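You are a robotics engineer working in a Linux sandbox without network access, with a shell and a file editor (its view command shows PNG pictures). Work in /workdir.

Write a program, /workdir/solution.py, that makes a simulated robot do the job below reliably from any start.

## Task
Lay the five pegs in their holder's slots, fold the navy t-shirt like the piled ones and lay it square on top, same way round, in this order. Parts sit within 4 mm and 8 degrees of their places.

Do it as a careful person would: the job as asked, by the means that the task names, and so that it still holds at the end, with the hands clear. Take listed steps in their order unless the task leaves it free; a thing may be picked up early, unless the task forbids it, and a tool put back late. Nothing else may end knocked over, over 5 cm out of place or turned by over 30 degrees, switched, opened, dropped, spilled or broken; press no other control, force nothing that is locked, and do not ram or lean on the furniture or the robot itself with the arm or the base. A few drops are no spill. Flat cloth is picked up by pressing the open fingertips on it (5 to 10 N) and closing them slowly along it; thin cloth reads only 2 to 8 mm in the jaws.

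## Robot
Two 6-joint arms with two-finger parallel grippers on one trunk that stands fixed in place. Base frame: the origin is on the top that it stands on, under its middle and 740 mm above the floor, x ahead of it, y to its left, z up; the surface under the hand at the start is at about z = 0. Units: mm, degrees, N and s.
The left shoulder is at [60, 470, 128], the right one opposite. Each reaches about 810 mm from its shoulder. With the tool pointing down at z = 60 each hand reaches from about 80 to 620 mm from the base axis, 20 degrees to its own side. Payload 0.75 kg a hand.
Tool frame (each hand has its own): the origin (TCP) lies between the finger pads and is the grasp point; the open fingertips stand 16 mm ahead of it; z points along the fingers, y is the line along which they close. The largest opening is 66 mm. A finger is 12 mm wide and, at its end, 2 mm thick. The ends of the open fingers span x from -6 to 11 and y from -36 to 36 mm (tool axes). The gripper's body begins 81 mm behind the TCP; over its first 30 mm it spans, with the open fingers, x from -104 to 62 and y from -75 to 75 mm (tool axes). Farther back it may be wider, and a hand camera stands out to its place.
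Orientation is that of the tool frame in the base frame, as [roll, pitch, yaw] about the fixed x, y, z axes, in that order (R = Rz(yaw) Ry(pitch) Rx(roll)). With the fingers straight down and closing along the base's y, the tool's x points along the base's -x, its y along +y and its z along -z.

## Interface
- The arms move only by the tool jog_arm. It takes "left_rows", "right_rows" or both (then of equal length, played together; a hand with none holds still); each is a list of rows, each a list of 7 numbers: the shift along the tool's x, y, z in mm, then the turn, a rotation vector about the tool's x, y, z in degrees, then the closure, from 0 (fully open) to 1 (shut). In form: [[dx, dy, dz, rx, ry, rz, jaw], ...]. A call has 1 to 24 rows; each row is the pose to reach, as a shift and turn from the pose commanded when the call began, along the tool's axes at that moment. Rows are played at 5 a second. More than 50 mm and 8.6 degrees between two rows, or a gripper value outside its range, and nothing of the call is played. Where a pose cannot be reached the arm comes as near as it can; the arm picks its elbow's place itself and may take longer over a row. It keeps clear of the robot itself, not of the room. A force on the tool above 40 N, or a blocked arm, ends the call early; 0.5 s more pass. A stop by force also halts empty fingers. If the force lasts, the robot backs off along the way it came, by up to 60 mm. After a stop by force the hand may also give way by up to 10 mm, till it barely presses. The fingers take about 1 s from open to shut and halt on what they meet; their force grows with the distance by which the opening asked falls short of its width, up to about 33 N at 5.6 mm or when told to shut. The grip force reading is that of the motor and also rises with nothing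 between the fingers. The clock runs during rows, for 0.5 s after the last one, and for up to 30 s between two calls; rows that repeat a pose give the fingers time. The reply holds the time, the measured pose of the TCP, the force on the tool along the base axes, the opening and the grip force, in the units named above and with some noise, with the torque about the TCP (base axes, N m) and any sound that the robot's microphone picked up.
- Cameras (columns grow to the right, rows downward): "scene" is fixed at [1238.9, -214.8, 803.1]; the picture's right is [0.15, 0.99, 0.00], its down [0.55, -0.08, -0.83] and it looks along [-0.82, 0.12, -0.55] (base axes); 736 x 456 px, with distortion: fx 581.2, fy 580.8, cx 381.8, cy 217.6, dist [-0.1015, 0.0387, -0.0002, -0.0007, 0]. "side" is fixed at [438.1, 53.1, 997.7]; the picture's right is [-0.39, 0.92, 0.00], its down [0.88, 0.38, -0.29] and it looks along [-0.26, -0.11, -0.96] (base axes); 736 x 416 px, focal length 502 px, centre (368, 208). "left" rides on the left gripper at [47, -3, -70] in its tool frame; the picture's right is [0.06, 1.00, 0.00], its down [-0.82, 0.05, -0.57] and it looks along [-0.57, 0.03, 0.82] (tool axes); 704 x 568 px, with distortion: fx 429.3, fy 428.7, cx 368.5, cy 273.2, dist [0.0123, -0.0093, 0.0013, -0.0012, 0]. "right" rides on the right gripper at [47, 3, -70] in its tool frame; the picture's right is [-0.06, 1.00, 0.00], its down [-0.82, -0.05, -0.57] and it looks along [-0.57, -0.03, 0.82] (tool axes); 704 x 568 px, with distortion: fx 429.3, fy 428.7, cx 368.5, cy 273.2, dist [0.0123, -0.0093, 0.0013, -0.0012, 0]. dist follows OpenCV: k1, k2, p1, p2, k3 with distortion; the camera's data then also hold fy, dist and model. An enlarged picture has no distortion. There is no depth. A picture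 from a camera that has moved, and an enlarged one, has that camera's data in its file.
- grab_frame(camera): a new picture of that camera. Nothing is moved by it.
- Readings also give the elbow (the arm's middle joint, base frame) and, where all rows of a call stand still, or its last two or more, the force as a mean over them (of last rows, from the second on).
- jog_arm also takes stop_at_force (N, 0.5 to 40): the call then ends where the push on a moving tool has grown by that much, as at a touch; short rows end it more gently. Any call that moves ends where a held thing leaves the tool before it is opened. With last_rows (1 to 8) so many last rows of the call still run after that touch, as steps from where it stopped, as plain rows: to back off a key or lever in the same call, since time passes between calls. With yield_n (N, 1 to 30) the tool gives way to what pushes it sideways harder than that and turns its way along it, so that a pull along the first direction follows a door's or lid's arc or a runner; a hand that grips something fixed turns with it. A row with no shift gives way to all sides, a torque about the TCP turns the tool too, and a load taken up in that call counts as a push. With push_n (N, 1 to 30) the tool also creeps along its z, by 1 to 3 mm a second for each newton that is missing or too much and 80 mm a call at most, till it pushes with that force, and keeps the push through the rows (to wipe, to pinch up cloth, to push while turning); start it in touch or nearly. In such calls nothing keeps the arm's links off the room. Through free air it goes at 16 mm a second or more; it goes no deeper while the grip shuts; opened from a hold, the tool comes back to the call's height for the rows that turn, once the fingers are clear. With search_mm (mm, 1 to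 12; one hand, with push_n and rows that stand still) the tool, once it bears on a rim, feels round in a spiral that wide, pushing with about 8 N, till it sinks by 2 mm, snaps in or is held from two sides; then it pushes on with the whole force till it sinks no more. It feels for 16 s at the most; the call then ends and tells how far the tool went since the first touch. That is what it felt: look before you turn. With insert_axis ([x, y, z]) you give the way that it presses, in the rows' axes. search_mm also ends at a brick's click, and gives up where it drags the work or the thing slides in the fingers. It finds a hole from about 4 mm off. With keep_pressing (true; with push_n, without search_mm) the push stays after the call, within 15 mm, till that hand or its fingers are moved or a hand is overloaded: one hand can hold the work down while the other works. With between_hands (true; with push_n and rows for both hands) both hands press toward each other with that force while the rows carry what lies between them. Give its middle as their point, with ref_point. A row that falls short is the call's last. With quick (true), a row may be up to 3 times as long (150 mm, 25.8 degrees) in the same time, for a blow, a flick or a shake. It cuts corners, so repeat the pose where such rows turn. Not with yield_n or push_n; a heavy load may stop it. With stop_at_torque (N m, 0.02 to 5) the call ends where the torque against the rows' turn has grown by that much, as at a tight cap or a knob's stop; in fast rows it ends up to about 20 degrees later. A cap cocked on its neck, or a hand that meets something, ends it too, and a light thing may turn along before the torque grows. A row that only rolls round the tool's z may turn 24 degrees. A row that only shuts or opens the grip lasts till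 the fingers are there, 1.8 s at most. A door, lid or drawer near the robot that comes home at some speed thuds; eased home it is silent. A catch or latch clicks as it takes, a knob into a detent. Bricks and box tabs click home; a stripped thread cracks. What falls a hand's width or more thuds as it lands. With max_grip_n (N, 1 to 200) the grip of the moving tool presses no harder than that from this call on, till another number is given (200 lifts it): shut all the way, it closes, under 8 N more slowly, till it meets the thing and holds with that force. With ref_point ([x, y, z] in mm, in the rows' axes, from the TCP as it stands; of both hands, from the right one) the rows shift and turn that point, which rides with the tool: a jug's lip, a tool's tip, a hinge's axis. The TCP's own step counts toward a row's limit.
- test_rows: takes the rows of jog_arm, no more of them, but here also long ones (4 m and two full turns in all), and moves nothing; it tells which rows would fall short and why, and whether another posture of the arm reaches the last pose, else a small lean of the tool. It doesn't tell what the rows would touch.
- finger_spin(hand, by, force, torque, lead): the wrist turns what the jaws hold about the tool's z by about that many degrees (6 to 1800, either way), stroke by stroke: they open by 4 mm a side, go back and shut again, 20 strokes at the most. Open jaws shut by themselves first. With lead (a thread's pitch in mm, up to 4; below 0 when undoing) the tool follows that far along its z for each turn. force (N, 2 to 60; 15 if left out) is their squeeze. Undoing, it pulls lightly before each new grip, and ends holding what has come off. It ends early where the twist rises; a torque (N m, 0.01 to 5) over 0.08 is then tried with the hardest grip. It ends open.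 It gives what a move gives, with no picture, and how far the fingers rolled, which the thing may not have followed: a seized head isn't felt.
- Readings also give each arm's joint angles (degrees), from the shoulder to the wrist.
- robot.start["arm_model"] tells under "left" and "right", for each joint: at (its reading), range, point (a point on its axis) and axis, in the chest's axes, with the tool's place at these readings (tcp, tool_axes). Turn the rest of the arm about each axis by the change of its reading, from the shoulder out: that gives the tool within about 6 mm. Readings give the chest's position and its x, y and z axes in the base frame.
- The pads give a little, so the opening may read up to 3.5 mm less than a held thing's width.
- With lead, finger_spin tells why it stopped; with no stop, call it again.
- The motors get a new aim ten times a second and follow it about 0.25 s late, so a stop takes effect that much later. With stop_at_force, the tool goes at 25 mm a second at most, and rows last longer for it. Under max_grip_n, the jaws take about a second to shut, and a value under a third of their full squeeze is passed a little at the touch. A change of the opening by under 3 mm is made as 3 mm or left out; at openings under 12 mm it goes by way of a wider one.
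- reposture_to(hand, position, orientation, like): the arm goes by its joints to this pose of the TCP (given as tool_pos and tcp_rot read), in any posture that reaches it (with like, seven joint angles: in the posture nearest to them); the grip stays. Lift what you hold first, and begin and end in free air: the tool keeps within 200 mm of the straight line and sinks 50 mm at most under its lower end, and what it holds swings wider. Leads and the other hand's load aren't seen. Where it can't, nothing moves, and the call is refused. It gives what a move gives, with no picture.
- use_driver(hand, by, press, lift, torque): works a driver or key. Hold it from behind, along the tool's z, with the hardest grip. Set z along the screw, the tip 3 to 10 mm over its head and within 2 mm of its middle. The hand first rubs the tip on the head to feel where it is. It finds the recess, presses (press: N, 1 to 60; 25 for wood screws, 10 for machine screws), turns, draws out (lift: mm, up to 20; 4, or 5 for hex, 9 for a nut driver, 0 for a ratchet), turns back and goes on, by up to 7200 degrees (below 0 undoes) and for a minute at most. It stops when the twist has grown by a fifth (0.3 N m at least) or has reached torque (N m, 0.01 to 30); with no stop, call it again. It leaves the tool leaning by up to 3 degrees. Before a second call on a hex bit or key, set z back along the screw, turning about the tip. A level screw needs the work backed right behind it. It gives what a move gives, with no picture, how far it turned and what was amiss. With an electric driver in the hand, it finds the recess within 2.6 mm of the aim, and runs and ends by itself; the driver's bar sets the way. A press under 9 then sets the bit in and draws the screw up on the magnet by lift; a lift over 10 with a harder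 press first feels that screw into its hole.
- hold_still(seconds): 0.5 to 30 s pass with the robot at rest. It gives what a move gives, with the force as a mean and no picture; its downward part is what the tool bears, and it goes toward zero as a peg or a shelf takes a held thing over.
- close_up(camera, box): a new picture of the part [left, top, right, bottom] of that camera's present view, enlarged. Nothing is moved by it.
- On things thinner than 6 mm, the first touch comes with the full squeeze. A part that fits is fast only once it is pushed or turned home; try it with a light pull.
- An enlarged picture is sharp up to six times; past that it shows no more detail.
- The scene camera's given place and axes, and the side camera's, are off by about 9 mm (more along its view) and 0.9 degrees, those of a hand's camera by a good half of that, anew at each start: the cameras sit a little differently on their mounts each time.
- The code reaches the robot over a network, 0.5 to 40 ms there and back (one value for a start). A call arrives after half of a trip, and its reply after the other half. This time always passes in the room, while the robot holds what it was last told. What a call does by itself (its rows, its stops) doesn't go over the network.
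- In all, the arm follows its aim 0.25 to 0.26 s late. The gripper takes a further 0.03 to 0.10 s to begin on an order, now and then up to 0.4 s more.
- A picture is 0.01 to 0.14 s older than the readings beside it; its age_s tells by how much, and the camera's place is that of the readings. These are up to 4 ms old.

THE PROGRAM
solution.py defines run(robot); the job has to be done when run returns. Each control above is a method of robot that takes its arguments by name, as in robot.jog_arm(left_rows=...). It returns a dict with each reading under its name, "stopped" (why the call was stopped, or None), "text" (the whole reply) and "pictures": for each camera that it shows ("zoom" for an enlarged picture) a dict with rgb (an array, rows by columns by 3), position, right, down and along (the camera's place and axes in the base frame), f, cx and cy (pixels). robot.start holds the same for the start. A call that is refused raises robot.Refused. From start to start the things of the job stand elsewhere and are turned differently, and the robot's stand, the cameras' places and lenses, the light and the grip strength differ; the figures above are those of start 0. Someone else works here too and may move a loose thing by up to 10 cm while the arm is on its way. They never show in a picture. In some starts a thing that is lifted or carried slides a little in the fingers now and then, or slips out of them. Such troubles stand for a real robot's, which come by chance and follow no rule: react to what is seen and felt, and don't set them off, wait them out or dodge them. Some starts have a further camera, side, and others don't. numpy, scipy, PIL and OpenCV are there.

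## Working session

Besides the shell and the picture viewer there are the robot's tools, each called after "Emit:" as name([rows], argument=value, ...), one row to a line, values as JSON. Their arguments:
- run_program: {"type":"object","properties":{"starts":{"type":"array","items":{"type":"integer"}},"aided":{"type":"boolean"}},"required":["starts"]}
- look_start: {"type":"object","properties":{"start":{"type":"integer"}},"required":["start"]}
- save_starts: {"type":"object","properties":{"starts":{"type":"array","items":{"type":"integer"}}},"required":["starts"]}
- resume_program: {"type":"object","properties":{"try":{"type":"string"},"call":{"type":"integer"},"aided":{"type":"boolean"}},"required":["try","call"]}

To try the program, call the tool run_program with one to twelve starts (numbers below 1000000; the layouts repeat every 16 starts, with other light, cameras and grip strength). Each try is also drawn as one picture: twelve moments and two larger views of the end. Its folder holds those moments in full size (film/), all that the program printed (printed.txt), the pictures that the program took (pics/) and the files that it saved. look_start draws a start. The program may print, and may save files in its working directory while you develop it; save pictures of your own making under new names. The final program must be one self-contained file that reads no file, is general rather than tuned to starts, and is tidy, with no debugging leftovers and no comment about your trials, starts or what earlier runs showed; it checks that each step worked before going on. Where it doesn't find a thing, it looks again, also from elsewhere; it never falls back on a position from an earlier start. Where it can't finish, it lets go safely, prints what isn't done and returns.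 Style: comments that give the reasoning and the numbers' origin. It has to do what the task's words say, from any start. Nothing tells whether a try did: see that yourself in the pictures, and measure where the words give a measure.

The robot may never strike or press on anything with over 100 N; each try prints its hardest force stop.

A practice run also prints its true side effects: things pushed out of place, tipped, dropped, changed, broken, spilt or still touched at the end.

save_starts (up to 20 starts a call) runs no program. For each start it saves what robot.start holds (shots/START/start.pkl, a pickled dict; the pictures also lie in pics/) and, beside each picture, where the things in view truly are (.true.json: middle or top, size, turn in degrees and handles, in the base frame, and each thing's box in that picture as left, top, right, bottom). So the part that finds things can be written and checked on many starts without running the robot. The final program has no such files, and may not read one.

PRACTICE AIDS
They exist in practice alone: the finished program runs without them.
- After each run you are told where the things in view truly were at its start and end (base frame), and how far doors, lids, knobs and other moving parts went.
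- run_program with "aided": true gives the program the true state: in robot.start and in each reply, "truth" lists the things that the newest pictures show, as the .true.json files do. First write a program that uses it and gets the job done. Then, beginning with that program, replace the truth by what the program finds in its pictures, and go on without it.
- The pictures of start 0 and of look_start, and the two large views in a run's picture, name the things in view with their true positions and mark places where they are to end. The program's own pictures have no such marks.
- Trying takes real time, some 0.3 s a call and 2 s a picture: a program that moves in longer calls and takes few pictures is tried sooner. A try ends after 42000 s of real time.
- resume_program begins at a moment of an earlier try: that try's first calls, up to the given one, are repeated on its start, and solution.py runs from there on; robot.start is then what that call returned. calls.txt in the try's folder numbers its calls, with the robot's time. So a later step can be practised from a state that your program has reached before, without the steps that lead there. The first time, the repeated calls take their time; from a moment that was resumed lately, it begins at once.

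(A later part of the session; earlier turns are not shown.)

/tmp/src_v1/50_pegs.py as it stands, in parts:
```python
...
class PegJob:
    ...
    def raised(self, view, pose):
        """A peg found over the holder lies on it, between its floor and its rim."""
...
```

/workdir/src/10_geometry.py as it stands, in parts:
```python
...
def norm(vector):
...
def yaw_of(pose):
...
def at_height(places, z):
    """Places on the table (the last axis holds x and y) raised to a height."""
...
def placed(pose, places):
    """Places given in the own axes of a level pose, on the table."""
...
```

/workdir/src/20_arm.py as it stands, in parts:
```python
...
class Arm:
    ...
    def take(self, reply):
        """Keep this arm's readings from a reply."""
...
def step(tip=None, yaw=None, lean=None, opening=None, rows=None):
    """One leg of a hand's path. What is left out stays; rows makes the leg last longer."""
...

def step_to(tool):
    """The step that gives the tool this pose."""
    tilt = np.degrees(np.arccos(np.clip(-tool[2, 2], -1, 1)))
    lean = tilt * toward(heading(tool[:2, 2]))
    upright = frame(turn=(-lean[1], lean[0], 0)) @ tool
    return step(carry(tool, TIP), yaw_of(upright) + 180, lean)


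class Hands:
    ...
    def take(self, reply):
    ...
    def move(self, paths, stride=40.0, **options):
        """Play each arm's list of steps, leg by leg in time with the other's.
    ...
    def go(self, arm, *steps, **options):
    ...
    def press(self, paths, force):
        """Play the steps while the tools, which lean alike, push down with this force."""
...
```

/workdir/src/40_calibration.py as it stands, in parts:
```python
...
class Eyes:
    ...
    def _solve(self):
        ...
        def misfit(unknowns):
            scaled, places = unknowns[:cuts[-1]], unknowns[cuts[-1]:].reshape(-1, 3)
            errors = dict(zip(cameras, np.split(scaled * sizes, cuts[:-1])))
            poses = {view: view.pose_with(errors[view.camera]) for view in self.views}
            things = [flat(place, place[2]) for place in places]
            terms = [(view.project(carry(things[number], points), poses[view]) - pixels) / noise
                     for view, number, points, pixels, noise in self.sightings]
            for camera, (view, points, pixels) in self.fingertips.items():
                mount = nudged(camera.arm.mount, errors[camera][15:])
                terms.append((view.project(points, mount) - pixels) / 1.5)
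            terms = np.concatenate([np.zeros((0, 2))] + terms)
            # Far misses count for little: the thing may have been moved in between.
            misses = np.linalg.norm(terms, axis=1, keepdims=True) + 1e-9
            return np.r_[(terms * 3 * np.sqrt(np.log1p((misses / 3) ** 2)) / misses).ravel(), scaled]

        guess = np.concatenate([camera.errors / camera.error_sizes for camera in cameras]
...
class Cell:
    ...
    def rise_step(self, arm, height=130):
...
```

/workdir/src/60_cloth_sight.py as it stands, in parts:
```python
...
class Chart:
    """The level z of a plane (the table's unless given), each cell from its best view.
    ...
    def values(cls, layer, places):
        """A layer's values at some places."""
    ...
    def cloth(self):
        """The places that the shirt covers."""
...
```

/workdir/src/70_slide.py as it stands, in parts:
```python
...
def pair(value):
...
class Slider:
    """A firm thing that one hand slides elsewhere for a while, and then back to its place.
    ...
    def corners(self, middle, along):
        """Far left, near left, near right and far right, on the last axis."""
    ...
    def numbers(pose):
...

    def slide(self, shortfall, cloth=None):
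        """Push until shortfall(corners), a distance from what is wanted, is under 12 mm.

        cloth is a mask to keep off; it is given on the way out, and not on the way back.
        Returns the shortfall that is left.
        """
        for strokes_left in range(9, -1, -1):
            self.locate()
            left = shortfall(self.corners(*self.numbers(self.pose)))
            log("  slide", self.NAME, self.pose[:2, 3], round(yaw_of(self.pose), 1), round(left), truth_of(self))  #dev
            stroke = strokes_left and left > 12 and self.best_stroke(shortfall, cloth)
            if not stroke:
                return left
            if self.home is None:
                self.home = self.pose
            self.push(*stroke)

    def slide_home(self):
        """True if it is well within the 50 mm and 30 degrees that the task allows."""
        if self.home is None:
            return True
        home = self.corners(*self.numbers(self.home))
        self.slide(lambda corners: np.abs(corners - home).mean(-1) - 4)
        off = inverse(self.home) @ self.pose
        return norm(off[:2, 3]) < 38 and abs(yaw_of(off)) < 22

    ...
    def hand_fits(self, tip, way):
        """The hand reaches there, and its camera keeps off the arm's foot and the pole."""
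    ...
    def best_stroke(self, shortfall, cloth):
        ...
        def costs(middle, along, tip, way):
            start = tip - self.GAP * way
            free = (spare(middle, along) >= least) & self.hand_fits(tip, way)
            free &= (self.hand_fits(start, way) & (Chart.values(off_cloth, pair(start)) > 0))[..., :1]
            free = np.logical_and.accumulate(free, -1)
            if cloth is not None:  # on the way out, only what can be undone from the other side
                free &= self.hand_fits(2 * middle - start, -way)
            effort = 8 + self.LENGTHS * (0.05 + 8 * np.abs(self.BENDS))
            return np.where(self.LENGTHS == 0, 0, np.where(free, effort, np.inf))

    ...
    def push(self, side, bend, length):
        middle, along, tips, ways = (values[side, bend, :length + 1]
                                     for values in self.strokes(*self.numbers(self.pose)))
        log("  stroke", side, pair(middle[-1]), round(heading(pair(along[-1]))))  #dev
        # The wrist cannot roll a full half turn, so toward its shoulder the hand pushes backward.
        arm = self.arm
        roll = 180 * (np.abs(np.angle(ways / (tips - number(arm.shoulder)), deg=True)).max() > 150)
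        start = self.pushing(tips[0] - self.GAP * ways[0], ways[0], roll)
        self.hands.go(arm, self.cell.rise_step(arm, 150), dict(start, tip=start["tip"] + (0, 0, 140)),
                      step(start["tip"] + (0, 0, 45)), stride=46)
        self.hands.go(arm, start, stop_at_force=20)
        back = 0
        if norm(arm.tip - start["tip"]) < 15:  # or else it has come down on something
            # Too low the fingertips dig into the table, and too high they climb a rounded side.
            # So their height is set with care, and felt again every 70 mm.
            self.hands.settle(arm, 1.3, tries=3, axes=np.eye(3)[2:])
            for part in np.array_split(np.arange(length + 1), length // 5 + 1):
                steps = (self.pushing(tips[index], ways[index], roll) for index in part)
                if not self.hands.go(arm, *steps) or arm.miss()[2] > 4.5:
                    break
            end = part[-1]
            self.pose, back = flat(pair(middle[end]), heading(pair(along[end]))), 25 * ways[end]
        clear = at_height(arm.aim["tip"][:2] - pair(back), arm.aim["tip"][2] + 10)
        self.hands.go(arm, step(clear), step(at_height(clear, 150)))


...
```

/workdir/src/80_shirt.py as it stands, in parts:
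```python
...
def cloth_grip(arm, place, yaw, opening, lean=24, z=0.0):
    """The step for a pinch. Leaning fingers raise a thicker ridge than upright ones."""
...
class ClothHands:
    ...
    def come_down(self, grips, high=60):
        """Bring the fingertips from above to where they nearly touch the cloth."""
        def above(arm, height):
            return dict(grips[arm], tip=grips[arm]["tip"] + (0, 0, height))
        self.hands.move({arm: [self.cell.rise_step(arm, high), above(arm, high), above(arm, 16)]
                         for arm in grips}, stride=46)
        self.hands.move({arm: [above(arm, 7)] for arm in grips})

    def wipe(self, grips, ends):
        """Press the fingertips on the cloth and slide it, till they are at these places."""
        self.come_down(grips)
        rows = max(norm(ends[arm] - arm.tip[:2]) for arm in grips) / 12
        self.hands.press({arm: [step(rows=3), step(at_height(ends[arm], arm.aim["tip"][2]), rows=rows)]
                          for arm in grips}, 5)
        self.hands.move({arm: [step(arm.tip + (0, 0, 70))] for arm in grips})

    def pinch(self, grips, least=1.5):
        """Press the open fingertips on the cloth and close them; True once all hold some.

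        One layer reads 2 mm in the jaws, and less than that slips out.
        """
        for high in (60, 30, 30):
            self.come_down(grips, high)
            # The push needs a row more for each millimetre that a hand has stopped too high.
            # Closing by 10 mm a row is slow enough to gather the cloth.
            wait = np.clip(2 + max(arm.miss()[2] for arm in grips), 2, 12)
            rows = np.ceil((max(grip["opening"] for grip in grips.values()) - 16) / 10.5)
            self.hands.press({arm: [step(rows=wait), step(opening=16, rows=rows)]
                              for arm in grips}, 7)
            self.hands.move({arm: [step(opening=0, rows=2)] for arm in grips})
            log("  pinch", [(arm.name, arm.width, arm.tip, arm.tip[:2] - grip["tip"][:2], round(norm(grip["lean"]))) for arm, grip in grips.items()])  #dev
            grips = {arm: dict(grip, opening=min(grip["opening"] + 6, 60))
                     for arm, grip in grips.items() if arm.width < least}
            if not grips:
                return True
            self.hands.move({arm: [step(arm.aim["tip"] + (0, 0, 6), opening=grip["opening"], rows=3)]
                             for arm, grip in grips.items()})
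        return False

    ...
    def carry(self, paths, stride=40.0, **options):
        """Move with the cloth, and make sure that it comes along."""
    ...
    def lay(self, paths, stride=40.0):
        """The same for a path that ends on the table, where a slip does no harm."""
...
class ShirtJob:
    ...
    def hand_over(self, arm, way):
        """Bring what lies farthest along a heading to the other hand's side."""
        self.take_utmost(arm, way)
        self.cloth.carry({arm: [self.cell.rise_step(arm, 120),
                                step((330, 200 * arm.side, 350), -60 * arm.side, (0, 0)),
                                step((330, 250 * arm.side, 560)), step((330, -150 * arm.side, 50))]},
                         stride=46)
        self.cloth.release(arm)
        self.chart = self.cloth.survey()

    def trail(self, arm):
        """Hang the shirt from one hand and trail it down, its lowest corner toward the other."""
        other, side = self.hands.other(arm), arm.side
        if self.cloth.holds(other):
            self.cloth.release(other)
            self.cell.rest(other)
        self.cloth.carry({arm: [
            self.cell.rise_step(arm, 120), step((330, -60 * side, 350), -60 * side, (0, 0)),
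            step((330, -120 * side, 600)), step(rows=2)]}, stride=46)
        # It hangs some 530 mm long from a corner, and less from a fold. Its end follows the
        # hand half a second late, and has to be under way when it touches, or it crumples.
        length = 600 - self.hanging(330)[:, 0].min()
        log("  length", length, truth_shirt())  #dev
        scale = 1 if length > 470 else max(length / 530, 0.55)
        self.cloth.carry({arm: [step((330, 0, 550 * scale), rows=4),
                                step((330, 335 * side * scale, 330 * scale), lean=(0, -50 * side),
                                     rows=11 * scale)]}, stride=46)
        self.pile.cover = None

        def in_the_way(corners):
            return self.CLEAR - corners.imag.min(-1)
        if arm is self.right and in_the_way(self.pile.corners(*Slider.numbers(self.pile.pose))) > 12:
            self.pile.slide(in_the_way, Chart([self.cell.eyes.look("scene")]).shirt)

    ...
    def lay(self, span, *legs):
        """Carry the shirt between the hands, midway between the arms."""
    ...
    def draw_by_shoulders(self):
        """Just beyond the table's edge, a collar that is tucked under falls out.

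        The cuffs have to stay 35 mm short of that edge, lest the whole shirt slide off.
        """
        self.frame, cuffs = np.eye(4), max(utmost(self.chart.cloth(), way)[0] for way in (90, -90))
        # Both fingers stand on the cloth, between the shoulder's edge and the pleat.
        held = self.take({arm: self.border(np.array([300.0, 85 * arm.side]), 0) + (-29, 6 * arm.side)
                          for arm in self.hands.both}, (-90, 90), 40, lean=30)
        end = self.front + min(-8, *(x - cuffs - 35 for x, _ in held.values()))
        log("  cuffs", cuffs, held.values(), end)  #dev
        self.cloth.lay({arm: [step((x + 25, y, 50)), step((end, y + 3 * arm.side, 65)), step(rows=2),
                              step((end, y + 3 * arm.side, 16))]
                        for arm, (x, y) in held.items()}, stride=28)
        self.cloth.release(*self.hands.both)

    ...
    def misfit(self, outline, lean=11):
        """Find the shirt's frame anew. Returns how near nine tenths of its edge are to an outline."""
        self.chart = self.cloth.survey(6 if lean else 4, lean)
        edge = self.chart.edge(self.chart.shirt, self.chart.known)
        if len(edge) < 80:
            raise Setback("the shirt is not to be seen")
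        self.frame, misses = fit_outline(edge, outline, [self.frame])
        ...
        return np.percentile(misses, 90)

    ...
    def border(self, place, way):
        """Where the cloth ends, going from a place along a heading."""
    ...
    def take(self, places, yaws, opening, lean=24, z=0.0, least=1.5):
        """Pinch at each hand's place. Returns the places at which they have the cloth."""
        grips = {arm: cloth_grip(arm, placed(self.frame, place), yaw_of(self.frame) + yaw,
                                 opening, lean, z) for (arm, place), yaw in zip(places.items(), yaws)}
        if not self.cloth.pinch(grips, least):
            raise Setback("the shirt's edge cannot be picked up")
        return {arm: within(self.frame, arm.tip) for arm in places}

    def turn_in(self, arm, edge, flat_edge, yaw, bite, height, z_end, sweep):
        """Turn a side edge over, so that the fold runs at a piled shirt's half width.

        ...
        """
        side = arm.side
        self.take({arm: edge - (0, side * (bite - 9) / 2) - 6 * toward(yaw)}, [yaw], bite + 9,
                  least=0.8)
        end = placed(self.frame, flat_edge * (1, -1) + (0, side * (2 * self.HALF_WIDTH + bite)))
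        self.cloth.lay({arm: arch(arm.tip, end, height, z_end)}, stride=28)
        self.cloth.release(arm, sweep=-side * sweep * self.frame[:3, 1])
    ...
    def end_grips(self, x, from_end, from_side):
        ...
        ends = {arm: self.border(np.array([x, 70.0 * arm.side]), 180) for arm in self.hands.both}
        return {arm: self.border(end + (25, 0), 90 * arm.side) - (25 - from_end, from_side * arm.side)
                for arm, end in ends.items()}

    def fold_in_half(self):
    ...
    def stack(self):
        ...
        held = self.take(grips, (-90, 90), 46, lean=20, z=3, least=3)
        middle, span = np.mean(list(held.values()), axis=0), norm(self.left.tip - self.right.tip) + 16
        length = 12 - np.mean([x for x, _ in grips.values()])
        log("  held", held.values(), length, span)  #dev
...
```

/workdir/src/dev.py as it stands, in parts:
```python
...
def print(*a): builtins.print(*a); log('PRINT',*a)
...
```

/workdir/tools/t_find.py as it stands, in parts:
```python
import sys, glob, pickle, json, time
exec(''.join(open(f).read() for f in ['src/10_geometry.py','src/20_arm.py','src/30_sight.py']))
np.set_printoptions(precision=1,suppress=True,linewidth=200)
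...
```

```bash
cd /workdir && python3 - <<'EOF'
def rep(p,old,new):
    s=open(p).read(); assert s.count(old)==1,(p,old,s.count(old)); open(p,'w').write(s.replace(old,new))
rep('src/40_calibration.py','''            return np.r_[(terms * 3 * np.sqrt(np.log1p((misses / 3) ** 2)) / misses).ravel(), scaled]
''','''            softened = terms * 3 * np.sqrt(np.log1p((misses / 3) ** 2)) / misses
            return np.r_[softened.ravel(), scaled]
''')
rep('src/70_slide.py','''            free &= (self.hand_fits(start, way) & (Chart.values(off_cloth, pair(start)) > 0))[..., :1]
''','''            can_start = self.hand_fits(start, way) & (Chart.values(off_cloth, pair(start)) > 0)
            free &= can_start[..., :1]
''')
rep('src/70_slide.py','''        self.hands.go(arm, self.cell.rise_step(arm, 150), dict(start, tip=start["tip"] + (0, 0, 140)),
                      step(start["tip"] + (0, 0, 45)), stride=46)
''','''        self.hands.go(arm, self.cell.rise_step(arm, 150), raised(start, 140), raised(start, 45),
                      stride=46)
''')
rep('src/20_arm.py','''def step_to(tool):''','''def raised(leg, height):
    """The same step with the fingertips higher."""
    return dict(leg, tip=leg["tip"] + (0, 0, height))


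def step_to(tool):''')
rep('src/80_shirt.py','''        def above(arm, height):
            return dict(grips[arm], tip=grips[arm]["tip"] + (0, 0, height))
        self.hands.move({arm: [self.cell.rise_step(arm, high), above(arm, high), above(arm, 16)]
                         for arm in grips}, stride=46)
        self.hands.move({arm: [above(arm, 7)] for arm in grips})
''','''        self.hands.move({arm: [self.cell.rise_step(arm, high), raised(grip, high), raised(grip, 16)]
                         for arm, grip in grips.items()}, stride=46)
        self.hands.move({arm: [raised(grip, 7)] for arm, grip in grips.items()})
''')
rep('src/80_shirt.py','''        self.hands.press({arm: [step(rows=3), step(at_height(ends[arm], arm.aim["tip"][2]), rows=rows)]
                          for arm in grips}, 5)
''','''        slides = {arm: step(at_height(ends[arm], arm.aim["tip"][2]), rows=rows) for arm in grips}
        self.hands.press({arm: [step(rows=3), slide] for arm, slide in slides.items()}, 5)
''')
rep('src/80_shirt.py','''            self.hands.move({arm: [step(arm.aim["tip"] + (0, 0, 6), opening=grip["opening"], rows=3)]
                             for arm, grip in grips.items()})
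''','''            self.hands.move({arm: [raised(step(arm.aim["tip"], opening=grip["opening"], rows=3), 6)]
                             for arm, grip in grips.items()})
''')
rep('src/80_shirt.py','''        self.cloth.carry({arm: [self.cell.rise_step(arm, 120),
                                step((330, 200 * arm.side, 350), -60 * arm.side, (0, 0)),
                                step((330, 250 * arm.side, 560)), step((330, -150 * arm.side, 50))]},
                         stride=46)
''','''        side = arm.side
        self.cloth.carry({arm: [
            self.cell.rise_step(arm, 120), step((330, 200 * side, 350), -60 * side, (0, 0)),
            step((330, 250 * side, 560)), step((330, -150 * side, 50))]}, stride=46)
''')
rep('src/80_shirt.py','''        if arm is self.right and in_the_way(self.pile.corners(*Slider.numbers(self.pile.pose))) > 12:
''','''        if arm is self.right and in_the_way(self.pile.corners_at(self.pile.pose)) > 12:
''')
rep('src/70_slide.py','''    def slide(self, shortfall, cloth=None):''','''    def corners_at(self, pose):
        return self.corners(*self.numbers(pose))

    def slide(self, shortfall, cloth=None):''')
s=open('src/70_slide.py').read()
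s=s.replace('shortfall(self.corners(*self.numbers(self.pose)))','shortfall(self.corners_at(self.pose))').replace('home = self.corners(*self.numbers(self.home))','home = self.corners_at(self.home)')
open('src/70_slide.py','w').write(s)
rep('src/80_shirt.py','''        held = self.take({arm: self.border(np.array([300.0, 85 * arm.side]), 0) + (-29, 6 * arm.side)
                          for arm in self.hands.both}, (-90, 90), 40, lean=30)
''','''        places = {arm: self.border(np.array([300.0, 85 * arm.side]), 0) + (-29, 6 * arm.side)
                  for arm in self.hands.both}
        held = self.take(places, (-90, 90), 40, lean=30)
''')
rep('src/80_shirt.py','''        self.cloth.lay({arm: [step((x + 25, y, 50)), step((end, y + 3 * arm.side, 65)), step(rows=2),
                              step((end, y + 3 * arm.side, 16))]
''','''        self.cloth.lay({arm: [step((x + 25, y, 50)), step((end, y + 3 * arm.side, 65)),
                              step(rows=2), step((end, y + 3 * arm.side, 16))]
''')
rep('src/80_shirt.py','''"""Find the shirt's frame anew. Returns how near nine tenths of its edge are to an outline."""''','''"""Find the shirt's frame anew. Returns how near 90 % of its edge is to an outline."""''')
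rep('src/80_shirt.py','''        grips = {arm: cloth_grip(arm, placed(self.frame, place), yaw_of(self.frame) + yaw,
                                 opening, lean, z) for (arm, place), yaw in zip(places.items(), yaws)}
''','''        grips = {arm: cloth_grip(arm, placed(self.frame, place), yaw_of(self.frame) + yaw,
                                 opening, lean, z)
                 for (arm, place), yaw in zip(places.items(), yaws)}
''')
rep('src/80_shirt.py','''        return {arm: self.border(end + (25, 0), 90 * arm.side) - (25 - from_end, from_side * arm.side)
                for arm, end in ends.items()}
''','''        sides = {arm: self.border(end + (25, 0), 90 * arm.side) for arm, end in ends.items()}
        return {arm: side - (25 - from_end, from_side * arm.side) for arm, side in sides.items()}
''')
rep('src/80_shirt.py','''        middle, span = np.mean(list(held.values()), axis=0), norm(self.left.tip - self.right.tip) + 16
''','''        middle = np.mean(list(held.values()), axis=0)
        span = norm(self.left.tip - self.right.tip) + 16
''')
EOF
python3 tools/build.py final && python3 tools/lint.py all; python3 tools/build.py && python3 tools/lint.py; grep -n "raised\b" src/*.py | head -20; grep -n "DEV\[\|DEV.get" src/[0-9]*.py
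```

```text
2304 lines
2466 lines
src/10_geometry.py:76:    """Places on the table (the last axis holds x and y) raised to a height."""
src/20_arm.py:161:def raised(leg, height):
src/70_slide.py:147:        self.hands.go(arm, self.cell.rise_step(arm, 150), raised(start, 140), raised(start, 45),
src/80_shirt.py:43:        self.hands.move({arm: [self.cell.rise_step(arm, high), raised(grip, high), raised(grip, 16)]
src/80_shirt.py:45:        self.hands.move({arm: [raised(grip, 7)] for arm, grip in grips.items()})
src/80_shirt.py:74:            self.hands.move({arm: [raised(step(arm.aim["tip"], opening=grip["opening"], rows=3), 6)]
```

Emit:
run_program(starts=[40,27,36,37], aided=false)

```text
start 40: the program ran to its end; ended at 1274 s after 834 calls; force stops 0; side effects: none; picture: runs/068_start40/film.png
truly, at the start (base frame, mm): peg holder middle [375.0, -324.0, 8.0], turned 176.0 degrees; line peg middle [379.0, -74.0, 8.0], turned 19.0 degrees; line peg middle [503.0, 4.0, 8.0], turned 150.0 degrees; line peg middle [266.0, 80.0, 8.0], turned 125.0 degrees; line peg middle [240.0, -19.0, 8.0], turned 86.0 degrees; line peg middle [217.0, -120.0, 8.0], turned -73.0 degrees; navy t-shirt middle [278.0, 218.0, 26.0], its own corners (two of the hem, then the upper outer ends) [[333.0, 241.0, 6.0], [307.0, 194.0, 2.0], [268.0, 251.0, 1.0], [286.0, 75.0, 9.0]], the middle of its top edge [238.0, 180.0, 2.0], 20% lying open; piled t-shirt middle [330.0, 520.0, 31.0], turned 84.0 degrees
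truly, at the end (base frame, mm): peg holder middle [374.0, -319.0, 8.0], turned 174.0 degrees; line peg middle [366.0, -386.0, 14.0], turned -5.0 degrees; line peg middle [370.0, -350.0, 14.0], turned 171.0 degrees; line peg middle [381.0, -255.0, 14.0], turned -8.0 degrees; line peg middle [375.0, -320.0, 14.0], turned -6.0 degrees; line peg middle [378.0, -288.0, 14.0], turned 176.0 degrees; navy t-shirt middle [332.0, 499.0, 56.0], its own corners (two of the hem, then the upper outer ends) [[214.0, 468.0, 50.0], [259.0, 586.0, 50.0], [277.0, 468.0, 51.0], [290.0, 542.0, 59.0]], the middle of its top edge [207.0, 491.0, 42.0], 28% lying open; piled t-shirt middle [331.0, 504.0, 31.0], turned 83.0 degrees; piled t-shirt middle [337.0, 510.0, 10.0], turned 80.0 degrees
All done.

start 27: the program ran to its end; ended at 726 s after 417 calls; force stops 0; side effects: none; picture: runs/068_start27/film.png
truly, at the start (base frame, mm): peg holder middle [288.0, -412.0, 8.0], turned -102.0 degrees; line peg middle [442.0, -335.0, 8.0], turned 163.0 degrees; line peg middle [452.0, -61.0, 8.0], turned 118.0 degrees; line peg middle [371.0, -181.0, 8.0], turned 142.0 degrees; line peg middle [470.0, -215.0, 8.0], turned 125.0 degrees; line peg middle [242.0, -109.0, 8.0], turned -26.0 degrees; navy t-shirt middle [326.0, 178.0, 26.0], its own corners (two of the hem, then the upper outer ends) [[375.0, 211.0, 6.0], [359.0, 160.0, 2.0], [310.0, 209.0, 1.0], [356.0, 35.0, 7.0]], the middle of its top edge [294.0, 132.0, 2.0], 20% lying open
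truly, at the end (base frame, mm): peg holder middle [287.0, -412.0, 8.0], turned -101.0 degrees; line peg middle [355.0, -426.0, 14.0], turned -99.0 degrees; line peg middle [220.0, -399.0, 14.0], turned 79.0 degrees; line peg middle [320.0, -418.0, 14.0], turned -101.0 degrees; line peg middle [287.0, -411.0, 14.0], turned -102.0 degrees; line peg middle [253.0, -405.0, 14.0], turned -101.0 degrees; navy t-shirt middle [348.0, 487.0, 55.0], its own corners (two of the hem, then the upper outer ends) [[259.0, 389.0, 47.0], [217.0, 528.0, 45.0], [315.0, 454.0, 46.0], [294.0, 508.0, 54.0]], the middle of its top edge [238.0, 434.0, 42.0], 27% lying open; piled t-shirt middle [349.0, 482.0, 31.0], turned 111.0 degrees; piled t-shirt middle [337.0, 479.0, 10.0], turned 108.0 degrees
Shirt: the shirt hangs rolled up
All done.

start 36: the program ran to its end; ended at 772 s after 458 calls; force stops 0; side effects: none; picture: runs/068_start36/film.png
truly, at the start (base frame, mm): peg holder middle [442.0, -390.0, 8.0], turned 133.0 degrees; line peg middle [513.0, -246.0, 8.0], turned -153.0 degrees; line peg middle [468.0, -162.0, 8.0], turned -87.0 degrees; line peg middle [259.0, -343.0, 8.0], turned 92.0 degrees; line peg middle [266.0, -222.0, 8.0], turned -152.0 degrees; line peg middle [388.0, -229.0, 8.0], turned -35.0 degrees; navy t-shirt middle [306.0, 82.0, 27.0], its own corners (two of the hem, then the upper outer ends) [[361.0, 107.0, 6.0], [336.0, 60.0, 2.0], [296.0, 116.0, 1.0], [309.0, -63.0, 7.0]], the middle of its top edge [266.0, 44.0, 2.0], 20% lying open; piled t-shirt middle [252.0, 295.0, 31.0], turned 101.0 degrees; piled t-shirt middle [238.0, 293.0, 10.0], turned 98.0 degrees
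truly, at the end (base frame, mm): peg holder middle [443.0, -392.0, 8.0], turned 133.0 degrees; line peg middle [494.0, -346.0, 14.0], turned 133.0 degrees; line peg middle [444.0, -391.0, 14.0], turned 133.0 degrees; line peg middle [393.0, -437.0, 14.0], turned -48.0 degrees; line peg middle [418.0, -415.0, 14.0], turned 133.0 degrees; line peg middle [467.0, -368.0, 14.0], turned -47.0 degrees; navy t-shirt middle [273.0, 291.0, 56.0], its own corners (two of the hem, then the upper outer ends) [[172.0, 238.0, 48.0], [175.0, 342.0, 46.0], [238.0, 264.0, 46.0], [222.0, 311.0, 60.0]], the middle of its top edge [145.0, 277.0, 43.0], 28% lying open; piled t-shirt middle [261.0, 290.0, 31.0], turned 96.0 degrees; piled t-shirt middle [248.0, 287.0, 10.0], turned 95.0 degrees
Pegs: the fingers hold no peg
All done.

start 37: the program ran to its end; ended at 945 s after 570 calls; force stops 0; side effects: none; picture: runs/068_start37/film.png
truly, at the start (base frame, mm): peg holder middle [322.0, -246.0, 8.0], turned 167.0 degrees; line peg middle [490.0, -350.0, 8.0], turned -163.0 degrees; line peg middle [506.0, -2.0, 8.0], turned -54.0 degrees; line peg middle [228.0, -193.0, 8.0], turned -87.0 degrees; line peg middle [384.0, -68.0, 8.0], turned -24.0 degrees; line peg middle [246.0, -27.0, 8.0], turned 114.0 degrees; navy t-shirt middle [294.0, 174.0, 26.0], its own corners (two of the hem, then the upper outer ends) [[354.0, 176.0, 6.0], [313.0, 141.0, 2.0], [297.0, 209.0, 1.0], [244.0, 37.0, 7.0]], the middle of its top edge [243.0, 152.0, 2.0], 21% lying open; piled t-shirt middle [352.0, 448.0, 31.0], turned 96.0 degrees; piled t-shirt middle [338.0, 451.0, 10.0], turned 94.0 degrees
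truly, at the end (base frame, mm): peg holder middle [326.0, -247.0, 8.0], turned 166.0 degrees; line peg middle [324.0, -248.0, 14.0], turned 166.0 degrees; line peg middle [310.0, -310.0, 14.0], turned 163.0 degrees; line peg middle [341.0, -184.0, 14.0], turned 168.0 degrees; line peg middle [334.0, -215.0, 14.0], turned -12.0 degrees; line peg middle [319.0, -279.0, 14.0], turned -12.0 degrees; navy t-shirt middle [367.0, 441.0, 54.0], its own corners (two of the hem, then the upper outer ends) [[242.0, 376.0, 50.0], [254.0, 522.0, 47.0], [328.0, 407.0, 47.0], [338.0, 476.0, 50.0]], the middle of its top edge [246.0, 430.0, 45.0], 29% lying open; piled t-shirt middle [360.0, 440.0, 31.0], turned 92.0 degrees; piled t-shirt middle [350.0, 442.0, 10.0], turned 90.0 degrees
Shirt: the shirt does not lie flat
All done.
```

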